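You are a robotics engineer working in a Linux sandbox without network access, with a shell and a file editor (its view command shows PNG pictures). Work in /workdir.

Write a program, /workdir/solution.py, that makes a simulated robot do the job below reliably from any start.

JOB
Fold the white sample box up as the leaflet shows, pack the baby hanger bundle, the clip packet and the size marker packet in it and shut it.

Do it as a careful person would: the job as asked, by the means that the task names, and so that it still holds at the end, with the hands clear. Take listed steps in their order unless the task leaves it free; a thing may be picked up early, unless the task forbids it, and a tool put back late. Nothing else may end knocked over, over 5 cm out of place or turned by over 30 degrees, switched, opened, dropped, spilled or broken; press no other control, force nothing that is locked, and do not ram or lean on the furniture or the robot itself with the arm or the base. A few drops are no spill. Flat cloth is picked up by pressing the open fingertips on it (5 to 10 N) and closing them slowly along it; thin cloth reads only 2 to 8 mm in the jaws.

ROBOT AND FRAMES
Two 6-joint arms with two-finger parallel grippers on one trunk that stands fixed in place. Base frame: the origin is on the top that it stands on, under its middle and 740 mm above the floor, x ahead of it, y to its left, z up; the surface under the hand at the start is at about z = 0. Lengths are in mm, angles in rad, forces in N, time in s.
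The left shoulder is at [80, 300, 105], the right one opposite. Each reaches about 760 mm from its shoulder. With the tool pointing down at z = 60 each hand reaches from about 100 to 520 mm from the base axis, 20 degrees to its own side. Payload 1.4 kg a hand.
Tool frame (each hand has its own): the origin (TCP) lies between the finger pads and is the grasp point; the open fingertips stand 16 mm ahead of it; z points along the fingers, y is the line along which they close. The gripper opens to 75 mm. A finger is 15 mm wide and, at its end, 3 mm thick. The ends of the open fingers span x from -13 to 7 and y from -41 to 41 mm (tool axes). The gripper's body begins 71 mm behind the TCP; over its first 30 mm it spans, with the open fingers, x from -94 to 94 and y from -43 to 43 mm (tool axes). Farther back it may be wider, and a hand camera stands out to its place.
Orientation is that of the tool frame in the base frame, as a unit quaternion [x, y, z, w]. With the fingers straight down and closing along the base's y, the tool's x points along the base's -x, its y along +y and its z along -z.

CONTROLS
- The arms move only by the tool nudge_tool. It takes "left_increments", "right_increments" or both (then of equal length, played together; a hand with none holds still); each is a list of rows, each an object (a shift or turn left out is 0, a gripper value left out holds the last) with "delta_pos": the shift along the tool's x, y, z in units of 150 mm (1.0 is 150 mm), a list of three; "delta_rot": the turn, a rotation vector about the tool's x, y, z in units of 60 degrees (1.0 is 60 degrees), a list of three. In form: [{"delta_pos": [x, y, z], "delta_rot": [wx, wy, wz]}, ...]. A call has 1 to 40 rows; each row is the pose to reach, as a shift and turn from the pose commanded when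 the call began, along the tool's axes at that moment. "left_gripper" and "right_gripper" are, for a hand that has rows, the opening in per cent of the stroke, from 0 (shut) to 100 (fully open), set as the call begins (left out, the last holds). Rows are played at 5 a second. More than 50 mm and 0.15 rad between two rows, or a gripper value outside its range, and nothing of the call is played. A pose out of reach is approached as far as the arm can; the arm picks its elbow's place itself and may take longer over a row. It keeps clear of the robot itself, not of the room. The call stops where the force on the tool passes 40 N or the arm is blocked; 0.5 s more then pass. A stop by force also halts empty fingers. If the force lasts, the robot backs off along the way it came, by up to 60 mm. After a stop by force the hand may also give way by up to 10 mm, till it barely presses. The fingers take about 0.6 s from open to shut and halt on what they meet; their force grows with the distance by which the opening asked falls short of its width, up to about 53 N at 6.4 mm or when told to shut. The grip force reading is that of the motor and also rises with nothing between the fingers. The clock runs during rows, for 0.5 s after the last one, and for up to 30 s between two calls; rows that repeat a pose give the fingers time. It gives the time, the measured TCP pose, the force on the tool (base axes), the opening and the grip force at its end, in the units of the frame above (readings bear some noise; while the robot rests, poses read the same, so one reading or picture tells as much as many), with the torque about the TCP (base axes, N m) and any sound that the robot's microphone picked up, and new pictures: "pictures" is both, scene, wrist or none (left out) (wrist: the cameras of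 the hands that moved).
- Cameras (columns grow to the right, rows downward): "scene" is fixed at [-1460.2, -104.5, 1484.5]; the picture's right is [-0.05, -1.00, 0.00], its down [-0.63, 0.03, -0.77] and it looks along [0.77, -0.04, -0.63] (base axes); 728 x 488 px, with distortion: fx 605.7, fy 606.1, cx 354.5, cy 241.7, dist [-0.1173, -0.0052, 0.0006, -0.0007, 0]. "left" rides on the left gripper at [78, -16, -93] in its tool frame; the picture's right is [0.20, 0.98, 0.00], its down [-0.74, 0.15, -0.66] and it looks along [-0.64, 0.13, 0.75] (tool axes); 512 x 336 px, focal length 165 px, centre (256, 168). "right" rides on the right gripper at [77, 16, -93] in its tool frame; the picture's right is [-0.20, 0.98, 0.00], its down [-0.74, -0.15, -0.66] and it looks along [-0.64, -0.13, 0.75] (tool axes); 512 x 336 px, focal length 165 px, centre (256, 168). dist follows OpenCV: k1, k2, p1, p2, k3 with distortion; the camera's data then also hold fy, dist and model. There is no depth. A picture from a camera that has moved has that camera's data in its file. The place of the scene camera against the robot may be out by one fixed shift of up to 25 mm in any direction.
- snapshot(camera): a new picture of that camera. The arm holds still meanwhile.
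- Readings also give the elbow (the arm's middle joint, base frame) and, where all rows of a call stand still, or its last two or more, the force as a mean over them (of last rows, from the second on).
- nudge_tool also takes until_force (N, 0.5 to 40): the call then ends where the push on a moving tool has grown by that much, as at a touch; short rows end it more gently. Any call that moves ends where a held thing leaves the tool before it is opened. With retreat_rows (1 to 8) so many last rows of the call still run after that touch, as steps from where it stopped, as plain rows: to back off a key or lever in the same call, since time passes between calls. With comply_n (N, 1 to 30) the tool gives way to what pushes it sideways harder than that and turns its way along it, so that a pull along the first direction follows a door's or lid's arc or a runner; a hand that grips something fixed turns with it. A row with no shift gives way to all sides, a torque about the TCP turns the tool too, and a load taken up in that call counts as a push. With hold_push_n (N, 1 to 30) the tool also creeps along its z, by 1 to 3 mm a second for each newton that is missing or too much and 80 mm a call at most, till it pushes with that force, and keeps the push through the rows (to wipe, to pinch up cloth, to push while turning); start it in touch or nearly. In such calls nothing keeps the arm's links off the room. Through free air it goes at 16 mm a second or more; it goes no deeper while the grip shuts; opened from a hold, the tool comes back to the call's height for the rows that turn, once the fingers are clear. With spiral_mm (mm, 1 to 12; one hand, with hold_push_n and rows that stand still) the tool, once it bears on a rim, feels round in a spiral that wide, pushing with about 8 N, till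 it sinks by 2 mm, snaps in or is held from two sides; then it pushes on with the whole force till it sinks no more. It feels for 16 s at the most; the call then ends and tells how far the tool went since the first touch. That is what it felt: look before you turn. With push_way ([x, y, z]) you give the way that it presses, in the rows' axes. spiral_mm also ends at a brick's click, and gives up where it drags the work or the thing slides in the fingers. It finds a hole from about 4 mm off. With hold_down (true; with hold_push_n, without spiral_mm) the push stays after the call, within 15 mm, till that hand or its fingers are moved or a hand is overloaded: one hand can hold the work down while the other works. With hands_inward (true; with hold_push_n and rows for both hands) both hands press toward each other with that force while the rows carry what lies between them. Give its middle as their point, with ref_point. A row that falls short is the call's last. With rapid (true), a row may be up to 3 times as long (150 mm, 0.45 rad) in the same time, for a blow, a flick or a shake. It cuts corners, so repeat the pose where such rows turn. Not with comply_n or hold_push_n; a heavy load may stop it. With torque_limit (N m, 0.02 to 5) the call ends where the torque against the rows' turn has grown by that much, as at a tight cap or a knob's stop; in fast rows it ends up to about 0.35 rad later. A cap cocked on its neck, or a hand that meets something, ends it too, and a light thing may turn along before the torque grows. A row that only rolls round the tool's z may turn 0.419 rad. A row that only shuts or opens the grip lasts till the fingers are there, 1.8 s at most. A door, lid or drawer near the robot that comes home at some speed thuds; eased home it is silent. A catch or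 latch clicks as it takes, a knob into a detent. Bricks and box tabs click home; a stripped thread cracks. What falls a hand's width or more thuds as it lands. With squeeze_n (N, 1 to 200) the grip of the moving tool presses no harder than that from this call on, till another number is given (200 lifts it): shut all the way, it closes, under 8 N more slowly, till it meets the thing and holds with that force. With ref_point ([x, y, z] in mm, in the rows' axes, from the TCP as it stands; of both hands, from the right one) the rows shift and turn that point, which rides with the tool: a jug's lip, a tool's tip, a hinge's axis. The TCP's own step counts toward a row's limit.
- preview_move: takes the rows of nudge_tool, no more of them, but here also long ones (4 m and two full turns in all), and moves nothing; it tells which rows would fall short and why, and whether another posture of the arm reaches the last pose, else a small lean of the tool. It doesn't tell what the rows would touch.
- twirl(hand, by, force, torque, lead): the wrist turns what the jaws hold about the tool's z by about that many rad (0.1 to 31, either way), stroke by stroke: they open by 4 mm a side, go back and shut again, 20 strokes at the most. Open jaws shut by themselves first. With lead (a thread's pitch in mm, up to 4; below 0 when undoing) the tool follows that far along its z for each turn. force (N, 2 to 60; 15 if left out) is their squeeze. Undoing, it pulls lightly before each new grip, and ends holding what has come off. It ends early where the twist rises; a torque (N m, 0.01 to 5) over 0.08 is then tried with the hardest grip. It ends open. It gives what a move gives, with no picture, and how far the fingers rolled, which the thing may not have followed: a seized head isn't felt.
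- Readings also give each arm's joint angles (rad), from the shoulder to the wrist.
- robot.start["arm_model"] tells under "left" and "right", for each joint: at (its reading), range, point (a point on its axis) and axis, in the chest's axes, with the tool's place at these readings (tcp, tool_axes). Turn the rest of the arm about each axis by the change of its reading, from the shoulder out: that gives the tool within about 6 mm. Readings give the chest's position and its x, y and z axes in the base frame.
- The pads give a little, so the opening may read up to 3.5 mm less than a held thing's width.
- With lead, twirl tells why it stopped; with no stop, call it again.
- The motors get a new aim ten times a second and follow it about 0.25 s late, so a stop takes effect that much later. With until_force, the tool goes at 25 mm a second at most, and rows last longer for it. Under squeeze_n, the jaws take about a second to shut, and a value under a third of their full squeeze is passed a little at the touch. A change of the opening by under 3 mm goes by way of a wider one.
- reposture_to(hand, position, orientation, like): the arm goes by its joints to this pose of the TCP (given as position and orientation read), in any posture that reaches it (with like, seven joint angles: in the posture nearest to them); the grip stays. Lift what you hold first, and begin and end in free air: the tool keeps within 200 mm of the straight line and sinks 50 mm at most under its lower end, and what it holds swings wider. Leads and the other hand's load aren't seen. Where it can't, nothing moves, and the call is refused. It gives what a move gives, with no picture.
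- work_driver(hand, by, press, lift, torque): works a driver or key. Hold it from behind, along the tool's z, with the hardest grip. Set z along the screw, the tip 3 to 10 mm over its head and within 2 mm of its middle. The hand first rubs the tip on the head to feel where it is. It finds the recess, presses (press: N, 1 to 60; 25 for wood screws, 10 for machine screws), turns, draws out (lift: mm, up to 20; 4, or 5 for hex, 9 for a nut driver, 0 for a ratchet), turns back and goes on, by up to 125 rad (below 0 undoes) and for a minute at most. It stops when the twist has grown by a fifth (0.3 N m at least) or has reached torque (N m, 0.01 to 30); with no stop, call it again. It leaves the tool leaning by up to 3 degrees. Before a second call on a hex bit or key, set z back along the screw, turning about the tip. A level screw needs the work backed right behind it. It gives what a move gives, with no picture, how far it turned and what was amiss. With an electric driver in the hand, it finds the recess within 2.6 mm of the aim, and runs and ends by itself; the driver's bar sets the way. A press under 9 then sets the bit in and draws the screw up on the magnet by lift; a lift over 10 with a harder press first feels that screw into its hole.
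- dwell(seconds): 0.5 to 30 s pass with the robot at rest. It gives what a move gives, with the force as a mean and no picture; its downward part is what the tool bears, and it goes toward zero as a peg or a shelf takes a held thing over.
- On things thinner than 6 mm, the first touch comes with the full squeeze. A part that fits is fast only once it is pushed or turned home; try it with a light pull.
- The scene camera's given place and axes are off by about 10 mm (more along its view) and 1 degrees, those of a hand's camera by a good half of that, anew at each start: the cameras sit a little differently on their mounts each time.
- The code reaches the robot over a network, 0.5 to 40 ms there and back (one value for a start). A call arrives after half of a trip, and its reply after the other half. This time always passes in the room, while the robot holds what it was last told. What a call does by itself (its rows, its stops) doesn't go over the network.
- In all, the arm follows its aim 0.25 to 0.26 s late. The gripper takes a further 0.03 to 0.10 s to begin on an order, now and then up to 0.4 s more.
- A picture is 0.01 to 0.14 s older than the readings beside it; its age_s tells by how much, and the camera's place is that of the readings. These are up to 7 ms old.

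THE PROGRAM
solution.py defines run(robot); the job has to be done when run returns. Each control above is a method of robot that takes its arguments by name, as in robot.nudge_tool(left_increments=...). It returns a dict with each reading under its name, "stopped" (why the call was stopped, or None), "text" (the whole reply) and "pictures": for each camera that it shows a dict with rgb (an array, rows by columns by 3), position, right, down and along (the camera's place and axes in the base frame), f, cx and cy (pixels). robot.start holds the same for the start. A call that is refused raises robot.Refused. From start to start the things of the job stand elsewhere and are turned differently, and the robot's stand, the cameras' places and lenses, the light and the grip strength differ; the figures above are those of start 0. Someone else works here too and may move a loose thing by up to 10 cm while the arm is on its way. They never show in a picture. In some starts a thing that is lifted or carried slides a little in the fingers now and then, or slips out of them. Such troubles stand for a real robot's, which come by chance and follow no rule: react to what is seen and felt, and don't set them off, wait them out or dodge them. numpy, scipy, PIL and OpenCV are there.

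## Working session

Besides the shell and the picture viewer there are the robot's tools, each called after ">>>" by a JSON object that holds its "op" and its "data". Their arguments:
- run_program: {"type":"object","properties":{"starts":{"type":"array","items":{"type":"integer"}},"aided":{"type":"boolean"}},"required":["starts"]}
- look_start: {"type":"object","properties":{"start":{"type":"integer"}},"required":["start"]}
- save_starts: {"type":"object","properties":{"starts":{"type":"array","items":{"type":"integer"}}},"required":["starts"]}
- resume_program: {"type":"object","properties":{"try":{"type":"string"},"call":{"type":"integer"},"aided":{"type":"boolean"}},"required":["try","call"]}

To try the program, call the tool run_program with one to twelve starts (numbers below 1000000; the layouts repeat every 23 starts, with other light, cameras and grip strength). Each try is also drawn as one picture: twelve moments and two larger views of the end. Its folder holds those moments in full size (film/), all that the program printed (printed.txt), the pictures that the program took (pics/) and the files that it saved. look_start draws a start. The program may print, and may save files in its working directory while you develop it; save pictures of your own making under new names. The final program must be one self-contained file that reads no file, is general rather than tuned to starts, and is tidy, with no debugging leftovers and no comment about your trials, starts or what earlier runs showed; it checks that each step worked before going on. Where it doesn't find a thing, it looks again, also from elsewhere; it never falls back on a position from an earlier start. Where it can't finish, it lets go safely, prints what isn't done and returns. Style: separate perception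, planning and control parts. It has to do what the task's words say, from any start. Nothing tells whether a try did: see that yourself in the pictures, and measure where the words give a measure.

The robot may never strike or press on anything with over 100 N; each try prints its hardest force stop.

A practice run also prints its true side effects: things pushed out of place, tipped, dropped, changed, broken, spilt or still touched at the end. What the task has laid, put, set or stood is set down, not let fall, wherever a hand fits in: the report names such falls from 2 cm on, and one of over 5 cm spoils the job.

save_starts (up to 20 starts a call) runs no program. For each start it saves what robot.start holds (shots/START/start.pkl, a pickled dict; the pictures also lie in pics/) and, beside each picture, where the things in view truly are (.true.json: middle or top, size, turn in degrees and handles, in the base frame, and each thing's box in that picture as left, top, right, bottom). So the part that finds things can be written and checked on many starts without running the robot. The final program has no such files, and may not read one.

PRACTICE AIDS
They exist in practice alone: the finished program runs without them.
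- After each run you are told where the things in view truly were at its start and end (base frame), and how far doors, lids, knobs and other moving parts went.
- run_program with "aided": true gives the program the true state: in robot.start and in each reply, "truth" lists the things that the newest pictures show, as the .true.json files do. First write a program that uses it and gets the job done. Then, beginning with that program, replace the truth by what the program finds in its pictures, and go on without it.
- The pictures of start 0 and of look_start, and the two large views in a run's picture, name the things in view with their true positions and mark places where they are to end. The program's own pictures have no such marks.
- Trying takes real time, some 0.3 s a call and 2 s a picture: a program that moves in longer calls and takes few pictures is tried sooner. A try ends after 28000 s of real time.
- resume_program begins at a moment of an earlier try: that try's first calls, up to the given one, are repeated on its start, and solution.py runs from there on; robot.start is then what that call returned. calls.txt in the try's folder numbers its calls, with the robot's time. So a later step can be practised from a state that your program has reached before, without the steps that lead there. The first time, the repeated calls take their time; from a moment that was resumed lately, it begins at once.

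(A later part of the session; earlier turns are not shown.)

```bash
cd /workdir; sed -n 341,700p src/c_planning.py
```

```text
    """Places along which the box can slide to a goal without meeting anything, bent aside if need be."""
    start, routes = box.place, []
    turning = wrap(yaw_of(goal) - yaw_of(start))
    shares = np.linspace(0, 1, int(max(gap(start, goal)[0] / 50, abs(turning) / 12)) + 3)
    enough = min(12.0, box_room(world, box, start, without), box_room(world, box, goal, without))
    for change in [turning] + [turning - 360 * np.sign(turning)] * int(abs(turning) > 120):
        for bend in (0, -20, 20, -40, 40, -60, 60):
            middles = (start[:3, 3] + shares[:, None] * (goal - start)[:3, 3]
                       + np.minimum(1, 2 * np.sin(np.pi * shares))[:, None] * work_place(0, bend, 0)[:3, 3])
            route = [flat_pose(*middle[:2], yaw_of(start) + change * share) for middle, share in zip(middles, shares)]
            room = min(box_room(world, box, place, without) for place in route)
            routes.append((max(0.0, enough - room) + abs(bend) / 20 + abs(change) / 100, route))
    return min(routes, key=lambda each: each[0])[1][1:]


# ======================================================================================
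# Planning: how the hand meets the box
# ======================================================================================

PALM = np.array([-90.0, 0.0, -71.0])
LEANS = (-30, -15, 0, 15, 30)
GRIP_PLACES = ({name: (-55, -28, 0, 28, 55) for name in SIDES + ('tuck',)} | {name: (-22, 0, 22) for name in WINGS}
               | {name: (-30, -15, 0, 15, 30) for name in FRONT})


class Style(NamedTuple):
    """How the jaws stand across a crease: how far along it, leaning along it, and which finger is the inner one."""
    along: float
    lean: float
    flip: int

    def tool(self, frame, y, z, tilt=0.0, opening=0.0):
        """The tool with its inner fingertip at (y, z) of a crease frame, tilted inward."""
        return (frame @ shift(self.along, y, z) @ turn(X, tilt) @ shift(y=opening / 2) @ turn(Y, self.lean)
                @ turn(Z, 180 * self.flip) @ DOWN @ shift(*-FINGERTIP))

    def holding(self, crease, angle, radius, lead=0.0):
        """The tool in line with a panel, its fingertips at a distance from the crease."""
        return self.tool(crease @ turn(X, angle - 90), -CARD / 2, radius, lead, CARD)

    def inner(self, opening):
        return FINGERTIP + (0, (1 if self.flip else -1) * opening / 2, 0)

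    def pressing(self, force, opening):
        return -force * Z, self.inner(opening)

    def dislike(self):
        return 0.01 * abs(self.lean) + 0.002 * abs(self.along)


def styles(name, leans=LEANS):
    return [Style(*each) for each in itertools.product(GRIP_PLACES[name], leans, (0, 1))]


def reaching(hand, point, pitch, roll=0.0):
    """The tool with its fingertips at a point, pitched outward from the arm's base."""
    bearing = np.degrees(np.arctan2(*(point - ARM_BASE[hand])[1::-1]))
    return shift(*point) @ turn(Z, bearing) @ turn(Y, -pitch) @ turn(Z, roll) @ DOWN @ shift(*-FINGERTIP)


def unrolled(box, name):
    """The box as it is once a fingertip presses by a panel's crease: the narrow wall top then lies flat."""
    if name != 'inner wall':
        return box
    return box.folded({'wall top': 0.0, name: box.angles['wall top'] + box.angles[name]})


def stroke_choice(box, name):
    """One fingertip presses beside the crease, the other takes the panel's edge, and the hand rolls inward."""
    crease, length = box.crease(name), PANELS[name].length
    touched = FRONT if name in FRONT else (name,)
    return Choice('right', styles(name, (-10, 0, 10) if name in FRONT else LEANS), lambda style: [
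        Key(style.tool(crease, -3, 1.5, -3, 70), 70, box, touched, style.pressing(21, 70)),
        Key(style.tool(crease, 0, 1.5, 30, length), length, box, touched, style.pressing(21, length)),
        Key(style.tool(crease, 0, 1.5, 60, length), length, box, touched, style.pressing(21, length)),
        Key(style.holding(crease, 90, length + 15), 50, box, touched)], Style.dislike)


SIDE_OVER, SIDE_GRIP = 147.0, 30.0


def side_choice(box, name):
    crease = box.crease(name)
    return Choice('right', styles(name), lambda style: [
        Key(style.holding(crease, 72, 80), 44, box, (name,)), Key(style.holding(crease, 72, SIDE_GRIP), 44, box, (name,)),
        Key(style.holding(crease, SIDE_OVER, SIDE_GRIP, 4), 3, box.folded({name: SIDE_OVER}), (name,))], Style.dislike)


WING_OVER, WING_GRIP, WING_TILT = 162.0, 34.0, 46.0
WING_OPENING = (WING_GRIP * sind(WING_OVER) - 1.5 * cosd(WING_OVER) - 1.5) / sind(WING_TILT) - 3


def wing_pressed(style, crease):
    """The inner fingertip stands on the lid, and the outer one holds the wing nearly flat above it."""
    y, z = apply(turn(X, WING_OVER), (0, WING_GRIP, -1.5))[1:]
    return style.tool(crease, y - WING_OPENING * cosd(WING_TILT), z - WING_OPENING * sind(WING_TILT), WING_TILT, WING_OPENING)


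def wing_choice(box, name):
    crease = box.crease(name)
    return Choice('right', styles(name), lambda style: [
        Key(style.holding(crease, 72, 72), 44, box, (name,)), Key(style.holding(crease, 72, WING_GRIP), 44, box, (name,)),
        Key(wing_pressed(style, crease), WING_OPENING, box, (name,))], Style.dislike)


EAR_OVER = 150.0


class EarWay(NamedTuple):
    """The hand takes an ear from above, askew if the wrist needs that, and turns it as far as end."""
    lean: float
    flip: int
    askew: float
    end: float

    def tool(self, box, name, angle, depth=30.0, askew=0.0):
        crease = box.crease(name)
        up = np.sign(crease[2, 0])
        style = Style(up * (27 - depth), up * self.lean, self.flip)
        slant_outward = style.holding(crease, 0, 30)[:3, 0] @ crease[:3, 1] < 0
        return style.holding(crease, angle, 30 if slant_outward else 46, askew)


def ear_rest(most):
    return 0.63 * most - 10


def ear_choice(box, name):
    now, touched = box.angles[name], (name, PANELS[name].parent)
    ends = [end for end in (EAR_OVER, 125, 110, 95, 80) if ear_rest(end) > now + 10 or end == EAR_OVER]
    ways = [EarWay(*each) for each in itertools.product((60, 75, 90, 105, 120), (0, 1), (0, 12, 24), ends)]
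    return Choice('right', ways, lambda way: [
        Key(way.tool(box, name, now, -12, way.askew), 50, box, touched),
        Key(way.tool(box, name, now, 30, way.askew), 50, box, touched),
        Key(way.tool(box, name, (now + way.askew + way.end) / 2), 3, box, touched),
        Key(way.tool(box, name, way.end + 2), 3, box, touched),
        Key(way.tool(box, name, max(ear_rest(way.end), now + way.askew), -12), 20, box, touched)],
        lambda way: 0.02 * (abs(way.lean - 90) + way.askew + EAR_OVER - way.end) + 0.5 * (way.end < EAR_OVER))


PIN_SPOTS, PIN_FORCE = [(50, 240), (0, 240), (80, 280), (30, 300), (50, 350)], 24.0


def pin_choice(box):
    """The left hand presses on the flat lid, so that the box stays where it is."""
    def keys(option):
        tool = reaching('left', apply(box.place, (*option[0], CARD)), option[1])
        return [Key(shift(z=30) @ tool, 0, box), Key(tool, 0, box, (), (-PIN_FORCE * Z, FINGERTIP))]
    return Choice('left', itertools.product(PIN_SPOTS, (0, 15, 25, 35)), keys,
                  lambda option: 0.005 * option[1] + 0.1 * PIN_SPOTS.index(option[0]))


def break_choice(box):
    """As a stroke, for the front wall: the outer finger takes it behind the upright inner wall."""
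    crease = box.crease('front wall')
    return Choice('right', styles('front wall', (-10, 0, 10)), lambda style: [
        Key(style.tool(crease, 30, 70, 0, 75), 75, box, FRONT),
        Key(style.tool(crease, -3, 1.5, 0, 75), 75, box, FRONT, style.pressing(22, 75)),
        *[Key(style.tool(crease, -3, 1.5, tilt, 68), 68, box, FRONT, style.pressing(22, 68)) for tilt in (29, 48)]],
        Style.dislike)


def holding_front(style, box, front, total, radius=24.0):
    """The tool on the inner wall, with the front wall at one angle and the inner wall's slope at another."""
    crease = box.folded({'front wall': front}).crease('inner wall')
    return style.holding(crease, total - front - box.angles['wall top'], radius)


def front_raising(box):
    return np.linspace((box.angles['front wall'], max(95.0, sum(box.angles[name] for name in FRONT))), (90, 142), 6)


def front_choice(box):
    steps = front_raising(box)
    return Choice('right', styles('front wall', (-10, 0, 10)), lambda style: [
        Key(holding_front(style, box, *steps[0], 62), 55, box, FRONT),
        *[Key(holding_front(style, box, *step), 3, box, FRONT) for step in steps[::2]],
        Key(holding_front(style, box, *steps[-1]), 3, box, FRONT),
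        Key(holding_front(style, box, 48, 112, 62), 24, box, FRONT)], Style.dislike)


ROLL_OPENING = 50.0


def rolling_tools(style, box):
    """The inner fingertip pushes the inner wall over; the first pose is just short of it."""
    crease, angles = box.crease('front wall'), np.array([box.angles[name] for name in FRONT])
    steps = [(*angles, 17, 0, 18)]
    steps += [(front, angles[1] + k / 2, min(angles[2] + 4 * k, 78), 17 + k, -k, 1.5)
              for k, front in enumerate(np.linspace(angles[0], 90, 6)[1:], 1)]
    steps += [(90, 12, 78, 25, -5, 1.5), (90, 13, 93, 28, -5, 1.5), (90, 15, 105, 31, -5, 1.5)]
    tools = []
    for *state, along, tilt, off in steps:
        point = apply(inverse(crease) @ box.folded(dict(zip(FRONT, state))).panel('inner wall'), (0, along, -off))
        tools.append(style.tool(crease, point[1] + 3 * max(0.0, sind(sum(state))), point[2], tilt, ROLL_OPENING))
    return tools


def straddling(style, box, opening, height, palm=0.0):
    """The outer finger against the front wall; with palm = 1 the hand leans so that its body meets the wall's top."""
    side = -1 if style.flip else 1
    leaned = Style(-side * 35 * palm, style.lean + palm * (side * 24 - style.lean), style.flip)
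    return leaned.tool(box.crease('front wall'), 1.5 - opening, height, 0, opening)


def roll_choice(box):
    return Choice('right', [Style(0, lean, flip) for lean in (-10, 0, 10) for flip in (0, 1)], lambda style: [
        *[Key(tool, ROLL_OPENING, box, FRONT) for tool in rolling_tools(style, box)[::4]],
        Key(straddling(style, box, 10, 27), 10, box, FRONT),
        Key(straddling(style, box, 10, 18, 1), 10, box, FRONT + FRONT_EARS + SIDES, (-32 * Z, PALM))], Style.dislike)


def sides_choices(box):
    upright = box.folded(dict.fromkeys(SIDES, 86.0))
    return ([stroke_choice(box, name) for name in SIDES if box.angles[name] < 45]
            + [side_choice(upright, name) for name in SIDES])


def front_choices(box):
    """The actions that make the front of the box, each with the box as it will be by then."""
    creased = box.folded({'inner wall': 60.0, 'wall top': 8.0})
    eared = creased.folded(dict.fromkeys(FRONT_EARS, 84.0))
    return [stroke_choice(box, 'inner wall'), *[ear_choice(creased, name) for name in FRONT_EARS], break_choice(eared),
            front_choice(eared.folded({'front wall': 20.0})), roll_choice(eared.folded({'front wall': 47.0}))]


def wall_tool(style, box, name, radius=34.0):
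    if name == 'front wall':
        return style.tool(box.crease(name), -8.3, radius, 0, 10)
    return style.holding(box.crease(name), max(box.angles[name], 72.0), radius)


def wall_choice(box, name, later):
    """The hand takes a wall and follows it through later states of the box."""
    touched = FRONT + FRONT_EARS if name == 'front wall' else (name,)
    return Choice('right', styles(name, (-45, *LEANS, 45)), lambda style: [
        Key(wall_tool(style, box, name, 78), 36, box, touched),
        *[Key(wall_tool(style, each, name, radius), 24, each, touched) for each in [box] + later for radius in (34, 70)]],
        Style.dislike)


def plan_carry(world, box, route):
    """The wall, the style and the part of a route through which one grip can slide the box."""
    plans = []
    for name in SIDES:
        if box.angles[name] > 45:
            choice = wall_choice(box, name, [box.moved(place) for place in route])
            costs = np.maximum.accumulate(choice.key_costs(world), 1)[:, 4::2] + choice.dislikes[:, None]
            costs += 3.0 * np.arange(len(route))[::-1] ** 0.5
            option, last = np.unravel_index(costs.argmin(), costs.shape)
            plans.append((costs.min(), name, choice.options[option], route[:last + 1]))
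    if not plans or min(plans)[0] >= 1000:
        raise Failure('no wall of the box can be gripped')
    return min(plans)[1:]


TIP_ANGLE = 88.0


def tip_choice(box):
    return wall_choice(box, 'front wall', [box.tipped(TIP_ANGLE / 2), box.tipped(TIP_ANGLE)])


# ======================================================================================
# Planning: the things to pack
# ======================================================================================

PACKED = {'baby hanger bundle': [flat_pose(0, 21, 0)],
          'clip packet': [flat_pose(56, -27, yaw) for yaw in (90, -90)],
          'size marker packet': [flat_pose(-56, -27, yaw) for yaw in (90, -90)]}
HOVER = 80.0


def item_tool(style, name, place, height=2.5):
    return style.tool(place @ shift(y=ITEMS[name].grip_y), 0, height)


def item_opening(name):
    return min(STROKE, ITEMS[name].width + 28)


def transfer_choice(world, hand, name, start, targets, dislikes=None):
    """The hand takes a thing at one place and sets it down at one of the targets, with the same grip."""
    dislikes = np.zeros(len(targets)) if dislikes is None else dislikes
    grips = [Style(0, lean, flip) for lean in (-38, -25, -12, 0, 12, 25) for flip in (0, 1)]
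    grips = [style._replace(lean=-style.lean) if style.flip else style for style in grips]
    width = ITEMS[name].width
    return Choice(hand, itertools.product(grips, range(len(targets))), lambda option: [
        Key(item_tool(option[0], name, place, height), opening, world.box)
        for place, opening in ((start, item_opening(name)), (targets[option[1]], width + 10))
        for height in (HOVER, 2.5)], lambda option: option[0].dislike() + dislikes[option[1]])


def parking_places(world, sights, name, boxes, centre):
    """A spot for a thing, in several turns: on bare table, in the right hand's reach, and clear of the other
    things and of the given boxes, each with its margin."""
    radius = np.linalg.norm(outline_points(ITEMS[name].shape)[:, :2], axis=1).max()
    disc = np.array([(r * cosd(a), r * sind(a), 1.0) for r in (radius / 2, radius) for a in range(0, 360, 30)])
    middles = centre[:3, 3] + np.array([(x, y, 0) for x in range(-240, 241, 15) for y in range(-240, 241, 15)])
    points = middles[:, None] + disc
    room = np.min([world.ground_room(points, [name]) - 25, leaflet_distance(points, world.leaflet).min(1) - 50]
                  + [sphere_distance(points, base_spheres(hand)).min(1) - 80 for hand in HANDS]
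                  + [box_distance(points, box).min(1) - margin for box, margin in boxes], 0)
    costs = (np.linalg.norm(middles - centre[:3, 3], axis=1) / 100 + np.maximum(0, 15 - room) / 5
             + np.maximum(0, np.linalg.norm((middles - ARM_BASE['right'])[:, :2], axis=1) - 430) / 20
             + 4 * (1 - table_share(sights, points * (1, 1, 0))))
    return [flat_pose(*middles[costs.argmin(), :2], yaw) for yaw in range(0, 360, 30)]


def drag_choice(world, hand, name):
    """The shut fingers press on a thing that is too far to be gripped and draw it nearer."""
    start, points = world.items[name], world.item_points(name)
    top = apply(start, (0, ITEMS[name].grip_y, ITEM_HEIGHT))
    inward = unit((ARM_BASE[hand] - top) * (1, 1, 0))
    ways = [length * apply(turn(Z, angle), inward) for length in (50, 90, 130, 170) for angle in (0, 20, -20, 40, -40)]

    def dislike(option):
        swept = points + np.linspace(0.3, 1, 5)[:, None, None] * option[0]
        room = min(world.ground_room(swept, [name]).min(), box_distance(swept, world.box).min())
        left = np.linalg.norm((top + option[0] - ARM_BASE[hand])[:2])
        return max(0.0, 20 - room) / 3 + max(0.0, left - 450) / 50 + 0.01 * (option[1] + abs(option[2]))

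    return Choice(hand, itertools.product(ways, (15, 30, 42, 55, 65), (0, 80, -80)), lambda option: [
        Key(reaching(hand, top + step, *option[1:]), 0, world.box) for step in (60 * Z, 0 * Z, option[0])], dislike)
```

```bash
cd /workdir; cat src/d_control.py src/e_looking.py
```

```text
# ======================================================================================
# Control
# ======================================================================================

FRICTION_BAND = np.radians([0.35, 0.9, 0.95, 0.85, 0.75, 0.75])
ROW_SHIFT, ROW_TURN, ROWS_A_SECOND, ROWS_A_CALL = 45.0, 8.0, 5, 40
FULL_SQUEEZE = 200


class Rig:
    """The link to the robot: it sends rows, and keeps the readings of both arms."""

    def __init__(self, robot, world):
        self.robot, self.world, self.clicks = robot, world, 0
        self.arms = {hand: Arm(self, hand) for hand in HANDS}
        self.take(robot.dwell(seconds=0.5))
        self.restart()

    def take(self, reply):
        for hand, arm in self.arms.items():
            arm.update(reply)
            self.world.bodies[hand] = standing_spheres(hand, arm.joints, arm.opening)
        self.clicks += sum(line.count('click') for line in reply['text'].splitlines() if 'heard' in line)
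        return reply

    def restart(self):
        for arm in self.arms.values():
            arm.lead = np.zeros(6)
            arm.restart()

    def wait(self, seconds):
        self.take(self.robot.dwell(seconds=seconds))

    def view(self, camera):
        picture = self.robot.snapshot(camera=camera)['pictures'][camera]
        if camera not in HANDS:
            return View(picture, self.world.screens())
        arm = self.arms[camera]
        return View(picture, self.world.screens(camera), camera, arm.read, arm.opening)

    def send(self, rows, **options):
        """Play commanded poses, a list for each hand that moves. A stop or a row that falls short is a Failure."""
        count = max(map(len, rows.values()))
        rows = {hand: poses + poses[-1:] * (count - len(poses)) for hand, poses in rows.items()}
        for first in range(0, count, ROWS_A_CALL):
            for hand, poses in rows.items():
                steps = inverse(self.arms[hand].command) @ np.array(poses[first:first + ROWS_A_CALL])
                turns = np.degrees(rotation_vector(steps[:, :3, :3])) / 60
                options[f'{hand}_increments'] = [{'delta_pos': (step[:3, 3] / 150).tolist(), 'delta_rot': turned.tolist()}
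                                                 for step, turned in zip(steps, turns)]
            try:
                reply = self.take(self.robot.nudge_tool(**options))
            except self.robot.Refused as refusal:
                raise Failure(f'a move was refused: {refusal}')
            if reply['stopped']:
                self.restart()
                raise Failure(f'a move was stopped: {reply["stopped"]}')
            for hand, poses in rows.items():
                self.arms[hand].command = poses[:first + ROWS_A_CALL][-1]
            for distance, angle in re.findall(r'short by ([\d.]+) mm and ([\d.]+) rad', reply['text']):
                if float(distance) > 4 or float(angle) > 0.07:
                    raise Failure('a move fell short')


class Arm:
    """One arm, commanded in true poses: joint offsets, friction and give are made up for."""

    def __init__(self, rig, hand):
        self.rig, self.hand = rig, hand
        self.read = self.opening = self.force = self.moment = None
        self.goal = self.lead = self.give = self.command = None

    def update(self, reply):
        hand = self.hand
        rotation = Rotation.from_quat(reply[f'{hand}_orientation']).as_matrix()
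        self.read = joints_for(hand, pose(rotation, reply[f'{hand}_position']))
        self.opening = reply[f'{hand}_grip_width']
        self.force, self.moment = np.array(reply[f'{hand}_ft_force']), np.array(reply[f'{hand}_moment'])

    def restart(self):
        """Take it that the arm stands where it was commanded, but for its friction."""
        self.goal, self.give = self.read.copy(), np.zeros(6)
        self.command = tool_pose(self.hand, self.read + self.lead)

    @property
    def offsets(self):
        return np.radians(self.rig.world.errors[self.hand][:6])

    @property
    def joints(self):
        return self.read + self.offsets

    @property
    def tool(self):
        return tool_pose(self.hand, self.joints)

    @property
    def aim(self):
        return tool_pose(self.hand, self.goal + self.offsets)

    def line(self, poses, speed=120.0, spin=35.0):
        """Joint angles, one set a row, along straight lines through the poses."""
        rows, last = [], self.aim
        for target in np.reshape(poses, (-1, 4, 4)):
            distance, angle = gap(last, target)
            count = max(1, int(np.ceil(ROWS_A_SECOND * max(distance / speed, angle / spin) - 1e-6)))
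            rows += [between(last, target, (k + 1) / count) for k in range(count)]
            last = target
        path = joints_for(self.hand, rows)
        if np.isnan(path).any():
            raise Failure(f'the {self.hand} hand cannot reach where it is needed')
        return path

    def commands(self, path, push=None):
        """Commanded poses for a joint path; push is a force and the point of the tool that is to exert it."""
        rows, give = [], self.give
        for k, q in enumerate(path):
            share = min(1.0, (k + 1) / min(3, len(path)))
            self.give = give * (1 - share) + (0 if push is None else share * joint_give(self.hand, q, *push))
            self.lead = np.clip(self.lead + 3 * (q - self.offsets - self.goal), -FRICTION_BAND, FRICTION_BAND)
            self.goal = q - self.offsets
            target = tool_pose(self.hand, np.clip(self.goal + self.lead + self.give, JOINT_LOW, JOINT_HIGH))
            last = rows[-1] if rows else self.command
            distance, angle = gap(last, target)
            count = int(max(distance / ROW_SHIFT, angle / ROW_TURN)) + 1
            rows += [between(last, target, (i + 1) / count) for i in range(count)]
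        return rows

    def play(self, path, opening=None, squeeze=FULL_SQUEEZE, push=None, hold=0):
        """Run along a joint path and stand for hold more rows; the jaws move as it begins."""
        rows, options = self.commands(path, push), {}
        if opening is not None:
            options = {f'{self.hand}_gripper': float(np.clip(100 * opening / STROKE, 0, 100)), 'squeeze_n': squeeze}
        self.rig.send({self.hand: rows + rows[-1:] * hold}, **options)

    def move(self, poses, speed=120.0, spin=35.0, **options):
        self.play(self.line(poses, speed, spin), **options)

    def stay(self, **options):
        self.play([self.goal + self.offsets], **options)

    def travel(self, goal, opening=None, load=()):
        """Go through free air to a pose or a posture."""
        goal = joints_for(self.hand, goal) if goal.ndim == 2 else goal
        if np.isnan(goal).any():
            raise Failure(f'the {self.hand} hand cannot reach where it is needed')
        if np.degrees(np.abs(self.read - self.goal).max()) > 2.5 and not self.give.any():
            self.restart()
        widest = max(self.opening, opening or 0)
        self.play(free_path(self.rig.world, self.hand, self.goal + self.offsets, goal, widest, load), opening, hold=1)

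    def lacking(self, target, point, ways):
        """The added force, along some ways, that should bring a point of the tool to where a pose has it."""
        ways, miss = np.array(ways), apply(target, point) - apply(self.tool, point)
        return ways.T @ np.linalg.solve(ways @ compliance(self.hand, self.joints, point) @ ways.T, ways @ miss)

    def follow(self, target, force, limit, point=FINGERTIP, ways=(X, Y, Z), **options):
        """Move to a pose against a load. Gives the force that would have made the point of the tool arrive."""
        self.move(target, push=(force, point), **options)
        force = force + self.lacking(target, point, ways)
        return force * min(1.0, limit / max(np.linalg.norm(force), 1e-6))


# ======================================================================================
# Looking: from where, and what follows from it
# ======================================================================================

PAN_BEARINGS = {'right': (-75, -35, 10), 'left': (-70, -30, 10)}
CALIBRATION_VIEWS = {'right': (10, (130, 330)), 'left': (8, (200, 520))}


class Eyes:
    """Takes pictures from chosen places and keeps the world up to date."""

    def __init__(self, rig):
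        self.rig, self.world, self.arms = rig, rig.world, rig.arms
        self.surveyed = []

    def pan(self, hand, spread=0):
        """Views all round from near the arm's base, starting with the nearest."""
        arm, views = self.arms[hand], []
        bearings = np.array(PAN_BEARINGS[hand]) + spread
        for bearing in bearings[::1 if np.degrees(arm.joints[0]) < bearings.mean() else -1]:
            arm.travel(pan_posture(hand, bearing), STROKE)
            views.append(self.rig.view(hand))
        return views

    def survey(self):
        """Find the blank and the leaflet, and learn from the blank's outline how far each arm's readings are off."""
        world, views = self.world, [self.rig.view('right')]
        for spread in (0, -18, 12):
            views += self.pan('right', spread)
            fit = find_blank(views, world.errors, work_place(480, -80, 0))
            if fit.agreement() > 0.5:
                break
        else:
            raise Failure('the flat box is not to be seen')
        world.box, world.errors = fit.box, fit.errors
        self.surveyed = views + self.pan('left') + [self.rig.view('scene')]
        world.leaflet = find_leaflet(self.surveyed, world.errors, world.box, work_place(470, 285, -43), 140)
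        for hands in (['right'], ['right', 'left']):
            self.calibrate(hands)
            self.arms[hands[-1]].travel(rest_posture(hands[-1]))
        world.leaflet = find_leaflet(self.surveyed, world.errors, world.box, world.leaflet, 0)

    def calibrate(self, hands):
        """Look at the flat box with the last of these hands, from the postures that tell most about its errors."""
        world, hand = self.world, hands[-1]
        arm, (count, distances) = self.arms[hand], CALIBRATION_VIEWS[hand]

        def fitted(reaches):
            views = [view for view in self.surveyed if view.hand in hands]
            fit = Fit(Unknowns(world.box, world.errors, hands=hands), views, world.leaflet, reaches)
            world.box, world.errors = fit.box, fit.errors
            return fit

        camera = next(view for view in self.surveyed if view.hand == hand)
        postures = view_postures(world, camera, apply(world.box.place, (0, 60, 0)), arm.joints, distances, 90)
        gains = view_gains(world, camera, Unknowns(world.box, world.errors, hands=hands), postures)
        measures = tip_measures(hand, postures, gains.shape[1])
        for _ in range(2):
            information, chosen = fitted((16, 9, 4)).information, []
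            for _ in range(count // 2):
                chosen.append(best_view(information, gains, measures, 0.03 * travel_cost(postures, arm.joints)))
                information = information + gains[chosen[-1]]
                gains[chosen[-1]] = 0
            while chosen:
                arm.travel(postures[chosen.pop(travel_cost(postures[chosen], arm.joints).argmin())])
                self.surveyed.append(self.rig.view(hand))
        if fitted((12, 6, 3, 2, 2)).agreement() < 0.5:
            raise Failure(f'the pictures of the {hand} hand do not agree on where the box is')

    def read(self, views, spans):
        """Fit the box to some views; where they do not show it as expected, search round that place."""
        world = self.world
        fit = read_box(views, world.errors, world.box, world.leaflet, spans)
        if fit.agreement() < 0.6:
            sights = [card_sight(view, world.errors, placed_shape(world.leaflet, LEAFLET)) for view in views]
            place = search_place(sights, world.box.shape(), world.box.place, 130, 35, 14, 3)[0]
            other = read_box(views, world.errors, world.box.moved(place), world.leaflet, spans)
            return max(fit, other, key=Fit.agreement)
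        return fit

    def look(self, spans=None, hand='right'):
        """Measure the box's place and the creases in spans, from as many places as that takes."""
        world, arm, spans = self.world, self.arms[hand], spans or {}
        views = [self.rig.view(hand)]
        for more in range(4, -1, -1):
            fit = self.read(views, spans)
            wanted = {'x': 0.6, 'y': 0.6, 'yaw': 0.3} | {name: 2.0 for name in spans}
            sure = all(fit.doubt[name] < most for name, most in wanted.items())
            if not more or (sure and fit.agreement() > 0.6 and (len(views) > 1 or not spans)):
                break
            box = fit.box if fit.agreement() > 0.4 else world.box
            unknowns = Unknowns(box, world.errors, fit.creases)
            focus = np.mean([box.crease(name)[:3, 3] for name in spans] + [box.place[:3, 3]], 0)
            postures = view_postures(world, views[0], focus, arm.joints, (140, 300), 24 + more)
            measures = np.diag([1 / wanted.get(name, 1e3) for name in unknowns.names])
            costs = 0.5 * travel_cost(postures, arm.joints)
            costs += sum(np.exp(-(travel_cost(postures, view.joints + arm.offsets) / 0.3) ** 2) for view in views)
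            arm.travel(postures[best_view(fit.information, view_gains(world, views[0], unknowns, postures), measures, costs)])
            views.append(self.rig.view(hand))
        if fit.agreement() < 0.4:
            raise Failure('the box is not to be seen')
        world.box = fit.box

    def glance(self, hand):
        """Make sure, just before touching the box, that it still lies where it was seen."""
        world = self.world
        fit = self.read([self.rig.view(hand)], {})
        distance, angle = gap(fit.box.place, world.box.place)
        if fit.weights.sum() > 40 and (fit.agreement() < 0.35 or distance > 10 or angle > 4):
            raise Failure('the box is not where it was')

    def spot(self, name, views, hidden_by=()):
        """Note where some views show a thing. Tells whether any does."""
        sights = [item_sight(view, self.world.errors, name, hidden_by) for view in views]
        spots = [(size * (1 if sight.view.hand else 0.3), index, place)
                 for index, sight in enumerate(sights) for size, place in item_spots(sight, name)]
        for _, index, guess in sorted(spots, key=lambda spot: -spot[0])[:4]:
            place = find_item(sights[index], name, guess, 30)
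            if place is not None:
                self.world.items[name] = place
                return True
        return False

    def search(self, name):
        """Look all round for a thing."""
        self.world.items.pop(name, None)
        for spread in (0, 20, -20):
            for hand in HANDS:
                if self.spot(name, self.pan(hand, spread)):
                    return
            if self.spot(name, [self.rig.view('scene')]):
                return
        raise Failure(f'the {name} is not to be seen')

    def check(self, hand, name):
        """Measure a thing's place from just above where it was seen."""
        world, view = self.world, self.rig.view(hand)
        sight = item_sight(view, world.errors, name, placed_shape(world.box.place, world.box.shape()[1:]))
        place = find_item(sight, name, world.items[name], 25)
        if place is not None:
            world.items[name] = place
        elif not self.spot(name, [view]):
            self.search(name)
```

```bash
cd /workdir; cat src/f_skills.py
```

```text
# ======================================================================================
# Control: what the hands do to the box and the things
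# ======================================================================================

class Hands:
    """Single actions. Each ends with the hand clear of the box, and notes what it expects to have done."""

    def __init__(self, rig, eyes):
        self.rig, self.eyes, self.world = rig, eyes, rig.world
        self.left, self.right = rig.arms['left'], rig.arms['right']

    def choose(self, choice):
        cost, option = choice.best(self.world)
        if cost >= 1000:
            raise Failure(f'the {choice.hand} hand cannot reach where it is needed')
        return option

    def approach(self, tool, opening):
        self.right.travel(tool, opening)
        self.eyes.glance('right')

    def expect(self, angles):
        self.world.box = self.world.box.folded(angles)

    def pinch(self, most=8.0, squeeze=FULL_SQUEEZE):
        """Shut the right hand on card."""
        self.right.stay(opening=0, squeeze=squeeze, hold=3 if squeeze == FULL_SQUEEZE else 5)
        if self.right.opening > most:
            raise Failure('the jaws did not shut on the card')

    def back_off(self, arm):
        """Let go of whatever a hand holds or presses on, and draw it back."""
        if arm.tool[2, 3] < 110 or arm.give.any():
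            arm.stay(opening=min(STROKE, arm.opening + 22), hold=2)
            ways = [shift(z=up) @ arm.aim @ shift(z=-back) for up, back in ((25, 45), (0, 50), (0, 30), (0, 10))]
            arm.move(next((way for way in ways if joint_margin(joints_for(arm.hand, way)) > 2), arm.aim), speed=70)

    def rest(self, arm):
        if arm.give.any() or arm.tool[2, 3] < 40:
            arm.move(shift(z=35) @ arm.aim)
        arm.travel(rest_posture(arm.hand), STROKE)

    def pin(self):
        """The left hand presses on the flat lid and stays there."""
        arm, box = self.left, self.world.box
        if not arm.give.any():
            if arm.tool[2, 3] < 40:
                arm.move(shift(z=35) @ arm.aim)
            spot, pitch = self.choose(pin_choice(box))
            tool = reaching('left', apply(box.place, (*spot, CARD)), pitch)
            arm.travel(shift(z=30) @ tool, 0)
            arm.move(tool, speed=50)
            arm.stay(push=(-PIN_FORCE * Z, FINGERTIP), hold=1)

    def stroke(self, name, top):
        """Lift a lying panel: one fingertip presses by the crease, the other takes the edge, and the hand rolls."""
        arm, box = self.right, unrolled(self.world.box, name)
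        style, crease, now = self.choose(stroke_choice(box, name)), box.crease(name), box.angles[name]
        length, flat = PANELS[name].length, now < 6
        span, tilt = length * cosd(now), -2.7 if flat else 0.0
        opening = min(STROKE, span + (12 if flat else 20))

        def tool(angle, width, y=-3.0, z=1.5):
            return style.tool(crease, y, z, angle, width)

        self.approach(shift(z=22 + length * sind(now)) @ tool(tilt, opening), opening)
        arm.move(tool(tilt, opening), speed=50)
        last = 0.0
        for _ in range(6):
            # On flat card both fingertips must bear, or the outer one misses the edge.
            arm.move(tool(tilt, opening), push=style.pressing(21, opening), hold=1)
            force, moment = crease[:3, :3].T @ arm.force, 1000 * crease[:3, :3].T @ arm.moment
            balance = (moment[0] - FINGERTIP[2] * force[1]) / max(force[2], 5.0) / (opening / 2 + 1.5)
            if not flat or -0.7 < balance < 0.55 or last * balance < 0:
                break
            tilt, last = tilt + 0.7 * np.sign(balance), balance
        push = style.pressing(21, span)
        arm.move(tool(tilt, span + (2 if now < 15 else -8)), opening=0, squeeze=17, push=push, hold=4)
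        if now < 15:
            tilt = 20
            arm.move([tool(angle, span + 2) for angle in (2, 8, tilt)], spin=25, push=push)
        while tilt < top and arm.opening > 12:
            tilt = min(top, tilt + 20)
            arm.move(tool(tilt, arm.opening + 2, -1), spin=25, push=push)
        if arm.opening > 12:
            self.rig.wait(2)
        else:
            tilt = -12
            arm.move(tool(tilt, 3), push=(-6 * Z, FINGERTIP))
        opening = min(STROKE, arm.opening + 24)
        arm.move(tool(tilt, opening, -3, 5), opening=opening, hold=1)
        arm.move([tool(0.7 * tilt, opening, -5, 25), tool(0, opening, -8, length + 20)])
        self.world.box = box.folded({name: 32 if now < 15 else max(now + 5, 55)})

    def take_panel(self, style, name, radius):
        """Grip a raised panel with the fingers in line with it. Gives the angle at which it is then held."""
        box, length = self.world.box, PANELS[name].length
        now, crease = box.angles[name], box.crease(name)
        angle = max(now, min(now + 22, 72))
        self.approach(style.holding(crease, angle, length + 24), 34 + 2 * length * sind(angle - now) / 1.5)
        self.right.move(style.holding(crease, angle, radius), speed=60)
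        self.pinch()
        return angle

    def leave_panel(self, style, name, angle):
        self.expect({name: angle})
        self.right.stay(opening=24, hold=1)
        self.right.move(style.holding(self.world.box.crease(name), angle, PANELS[name].length + 28))

    def bend_side(self, name):
        """Fold a raised side far over, so that it stands upright when it has sprung back."""
        arm, crease = self.right, self.world.box.crease(name)
        style = self.choose(side_choice(self.world.box, name))
        first = self.take_panel(style, name, SIDE_GRIP)
        arm.move([style.holding(crease, first + share * (SIDE_OVER - first), SIDE_GRIP, 4 * share)
                  for share in np.linspace(0.2, 1, 5)], push=(-3 * Z, FINGERTIP), hold=1)
        self.rig.wait(8)
        arm.move([style.holding(crease, angle, SIDE_GRIP) for angle in np.linspace(SIDE_OVER, 86, 4)[1:]])
        self.leave_panel(style, name, 86)

    def bend_wing(self, name):
        arm, crease = self.right, self.world.box.crease(name)
        style = self.choose(wing_choice(self.world.box, name))
        first = self.take_panel(style, name, WING_GRIP)
        arm.move([style.holding(crease, angle, WING_GRIP) for angle in np.linspace(first, 90 + WING_TILT, 5)[1:]],
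                 spin=25, push=(-3 * Z, FINGERTIP))
        arm.move(wing_pressed(style, crease), opening=WING_OPENING, speed=25, push=(-9 * Z, FINGERTIP), hold=3)
        self.rig.wait(6)
        arm.move([style.holding(crease, angle, WING_GRIP) for angle in (135, 115, 95)])
        self.leave_panel(style, name, 91)

    def bend_ear(self, name):
        arm, box = self.right, self.world.box
        way, now = self.choose(ear_choice(box, name)), box.angles[name]
        first, final = now + way.askew, way.end == EAR_OVER
        self.approach(way.tool(box, name, now, -14, way.askew), 40 + way.askew)
        arm.move(way.tool(box, name, now, 30, way.askew), speed=60)
        arm.move(way.tool(box, name, first), opening=0, hold=3)
        arm.move([way.tool(box, name, angle) for angle in np.linspace(first, way.end + 2, 8)[1:]], hold=1)
        if final:
            self.rig.wait(4)
        rest = max(ear_rest(way.end), first)
        arm.move([way.tool(box, name, angle) for angle in np.linspace(way.end, rest, 4)[1:]])
        arm.stay(opening=20, hold=1)
        arm.move(way.tool(box, name, rest, -16))
        self.expect({name: rest})

    def break_front(self):
        """Bend the front wall's crease for the first time, as in a stroke."""
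        arm, box = self.right, self.world.box
        style, crease, inward = self.choose(break_choice(box)), box.crease('front wall'), box.place[:3, 1]
        self.approach(style.tool(crease, 30, 72, 0, STROKE), STROKE)
        arm.move([style.tool(crease, y, z, 0, STROKE) for y, z in ((28, 25), (5, 10))], 60, push=(1.5 * inward, FINGERTIP))
        arm.move(style.tool(crease, -7, 1.5, 0, STROKE), speed=40, push=(2 * inward, FINGERTIP))
        arm.stay(push=style.pressing(22, STROKE))
        push = style.pressing(22, 63)
        arm.move(style.tool(crease, -3, 1.5, 0, 63), opening=0, squeeze=16, push=push, hold=6)
        for tilt in (19, 34, 48):
            arm.move(style.tool(crease, -3, 1.5, tilt, arm.opening + 2), spin=25, push=push)
        self.rig.wait(6)
        arm.move(style.tool(crease, -3, 1.5, 22, arm.opening + 2), push=style.pressing(8, 63))
        arm.stay(opening=STROKE, hold=2)
        arm.move([style.tool(crease, 5, 12, 10, STROKE), style.tool(crease, 22, 95, 5, STROKE)])
        self.expect({'front wall': 20})

    def raise_front(self):
        """Stand the front wall up against the ears by its inner wall."""
        arm, box = self.right, self.world.box
        style, steps, force = self.choose(front_choice(box)), front_raising(box), np.zeros(3)
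        self.approach(holding_front(style, box, *steps[0], 66), 60)
        arm.move(holding_front(style, box, *steps[0]), speed=60)
        self.pinch()
        for step in steps[1:]:
            force = arm.follow(holding_front(style, box, *step), force, 6, speed=50, spin=25)
        arm.stay(push=(force, FINGERTIP))
        self.rig.wait(6)
        arm.move([holding_front(style, box, 68, 126), holding_front(style, box, 48, 112)], speed=50)
        arm.stay(opening=24, hold=1)
        arm.move(holding_front(style, box, 48, 112, 72))
        self.expect({'front wall': 47, 'wall top': 8, 'inner wall': 56})

    def roll_inner_wall(self):
        """Push the inner wall over the ears, squeeze the double wall and press on it till the tabs click home."""
        arm, box = self.right, self.world.box
        style, crease, force = self.choose(roll_choice(box)), box.crease('front wall'), np.zeros(3)
        first, *tools = rolling_tools(style, box)
        self.approach(first, ROLL_OPENING)
        for tool in tools:
            force = arm.follow(tool, force, 14, style.inner(ROLL_OPENING), speed=50, hold=1)
        for width, height, tilt in ((31, 48, -4), (26, 41, -3), (21, 35, -2), (16, 30, -1), (10, 27, 0)):
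            force = arm.follow(style.tool(crease, 1.5 - width, height, tilt, width), force, 16, style.inner(width),
                               speed=25, opening=width if width > 10 else 0, hold=2)
        clicks = self.rig.clicks
        for _ in range(3):
            arm.stay(opening=24, hold=1)
            arm.move([straddling(style, box, 24, 25, 0.2), straddling(style, box, 24, 27, 1)], speed=60)
            arm.move(straddling(style, box, 10, 25, 1), opening=0, squeeze=10, hold=8)
            arm.move(straddling(style, box, 10, 18, 1), hold=1)
            for push in (18, 26, 32):
                arm.stay(push=(-push * Z, PALM), hold=4)
            self.rig.wait(4)
            arm.stay(opening=10.2, squeeze=10, push=(-32 * Z, PALM), hold=6)
            arm.move(shift(z=9) @ arm.aim, hold=1)
            if self.rig.clicks >= clicks + 2:
                break
        arm.stay(opening=40, hold=2)
        arm.move(shift(z=65) @ arm.aim)
        latched = {name: 89.5 for name in FRONT + FRONT_EARS + SIDES}
        self.expect(latched if self.rig.clicks > clicks else {'front wall': 55, 'wall top': 25, 'inner wall': 75})

    def take_wall(self, style, name):
        box = self.world.box
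        self.approach(wall_tool(style, box, name, 84), 36 + max(0.0, 72 - box.angles[name]))
        self.right.move(wall_tool(style, box, name), speed=60)
        self.pinch(*((16, 25) if name == 'front wall' else ()))

    def leave_wall(self, style, name):
        self.right.stay(opening=28, hold=1)
        self.right.move(wall_tool(style, self.world.box, name, 86))

    def slide(self, goal):
        """Slide the box by one of its sides toward a place, as far as one grip will take it."""
        box = self.world.box
        if self.left.tool[2, 3] < 40:
            self.rest(self.left)
        name, style, route = plan_carry(self.world, box, box_route(self.world, box, goal))
        self.take_wall(style, name)
        self.right.move([wall_tool(style, box.moved(place), name) for place in route], speed=70, spin=20, hold=1)
        self.world.box = box.moved(route[-1])
        self.leave_wall(style, name)

    def tip(self):
        """Bend the back wall's crease by tipping the box up on it."""
        arm, box = self.right, self.world.box
        style, angles = self.choose(tip_choice(box)), np.linspace(0, TIP_ANGLE, 7)
        self.take_wall(style, 'front wall')
        tools = [wall_tool(style, box.tipped(angle), 'front wall') for angle in angles]
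        arm.move(tools[1:], speed=70, push=(-4 * Z, FINGERTIP))
        self.rig.wait(6)
        arm.move(tools[-2::-1], speed=70, hold=1)
        self.expect({'back wall': 32})
        self.leave_wall(style, 'front wall')

    def hover(self, arm, name, targets, dislikes):
        """Go above a thing and look at it, till the hand stands right for it. Gives the grip and the target."""
        world = self.world
        for _ in range(4):
            before = world.items[name]
            style, index = self.choose(transfer_choice(world, arm.hand, name, before, targets, dislikes))
            arm.travel(item_tool(style, name, before, HOVER), item_opening(name))
            self.eyes.check(arm.hand, name)
            if np.all(np.less(gap(before, world.items[name]), (14, 12))):
                return style, targets[index]
        raise Failure(f'the {name} does not stay where it is seen')

    def transfer(self, arm, name, targets, dislikes=None):
        """Pick a thing up and set it down at one of the targets."""
        world, item = self.world, ITEMS[name]
        style, target = self.hover(arm, name, targets, dislikes)
        start = world.items[name]
        arm.move([item_tool(style, name, start, 35), item_tool(style, name, start)], speed=70, hold=1)
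        arm.stay(opening=0, squeeze=25, hold=6)

        def check_hold():
            if not item.width / 2 - 1.5 < arm.opening < item.width + 12:
                raise Failure(f'the {name} is not in the hand')

        check_hold()
        arm.move(item_tool(style, name, start, HOVER), speed=90)
        check_hold()
        load = apply(inverse(item_tool(style, name, np.eye(4))), outline_points(item.shape, 40.0) * (1, 1, 0))
        arm.travel(item_tool(style, name, target, HOVER), load=load)
        check_hold()
        world.items[name] = target
        arm.move(item_tool(style, name, target), speed=60, hold=1)
        arm.stay(opening=arm.opening + 13, hold=2)
        arm.move(item_tool(style, name, target, HOVER), speed=90)
        arm.stay(opening=STROKE, hold=1)
        self.eyes.check(arm.hand, name)

    def drag(self, arm, name):
        """Draw a thing nearer that lies too far off to be gripped."""
        world = self.world
        way, *slant = self.choose(drag_choice(world, arm.hand, name))
        top = apply(world.items[name], (0, ITEMS[name].grip_y, ITEM_HEIGHT))
        arm.travel(reaching(arm.hand, top + 60 * Z, *slant), STROKE)
        self.eyes.check(arm.hand, name)
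        seen = apply(world.items[name], (0, ITEMS[name].grip_y, ITEM_HEIGHT))
        if np.linalg.norm(seen - top) < 25:
            arm.move([reaching(arm.hand, seen + height * Z, *slant) for height in (30, 0)], speed=60, opening=0)
            arm.move([reaching(arm.hand, seen + share * way, *slant) for share in (0, 0.5, 1)], speed=50,
                     push=(-4 * Z, FINGERTIP))
            arm.move(reaching(arm.hand, seen + way + 60 * Z, *slant))
            arm.stay(opening=STROKE, hold=2)
            world.items[name] = shift(*way) @ world.items[name]
            self.eyes.check(arm.hand, name)
```

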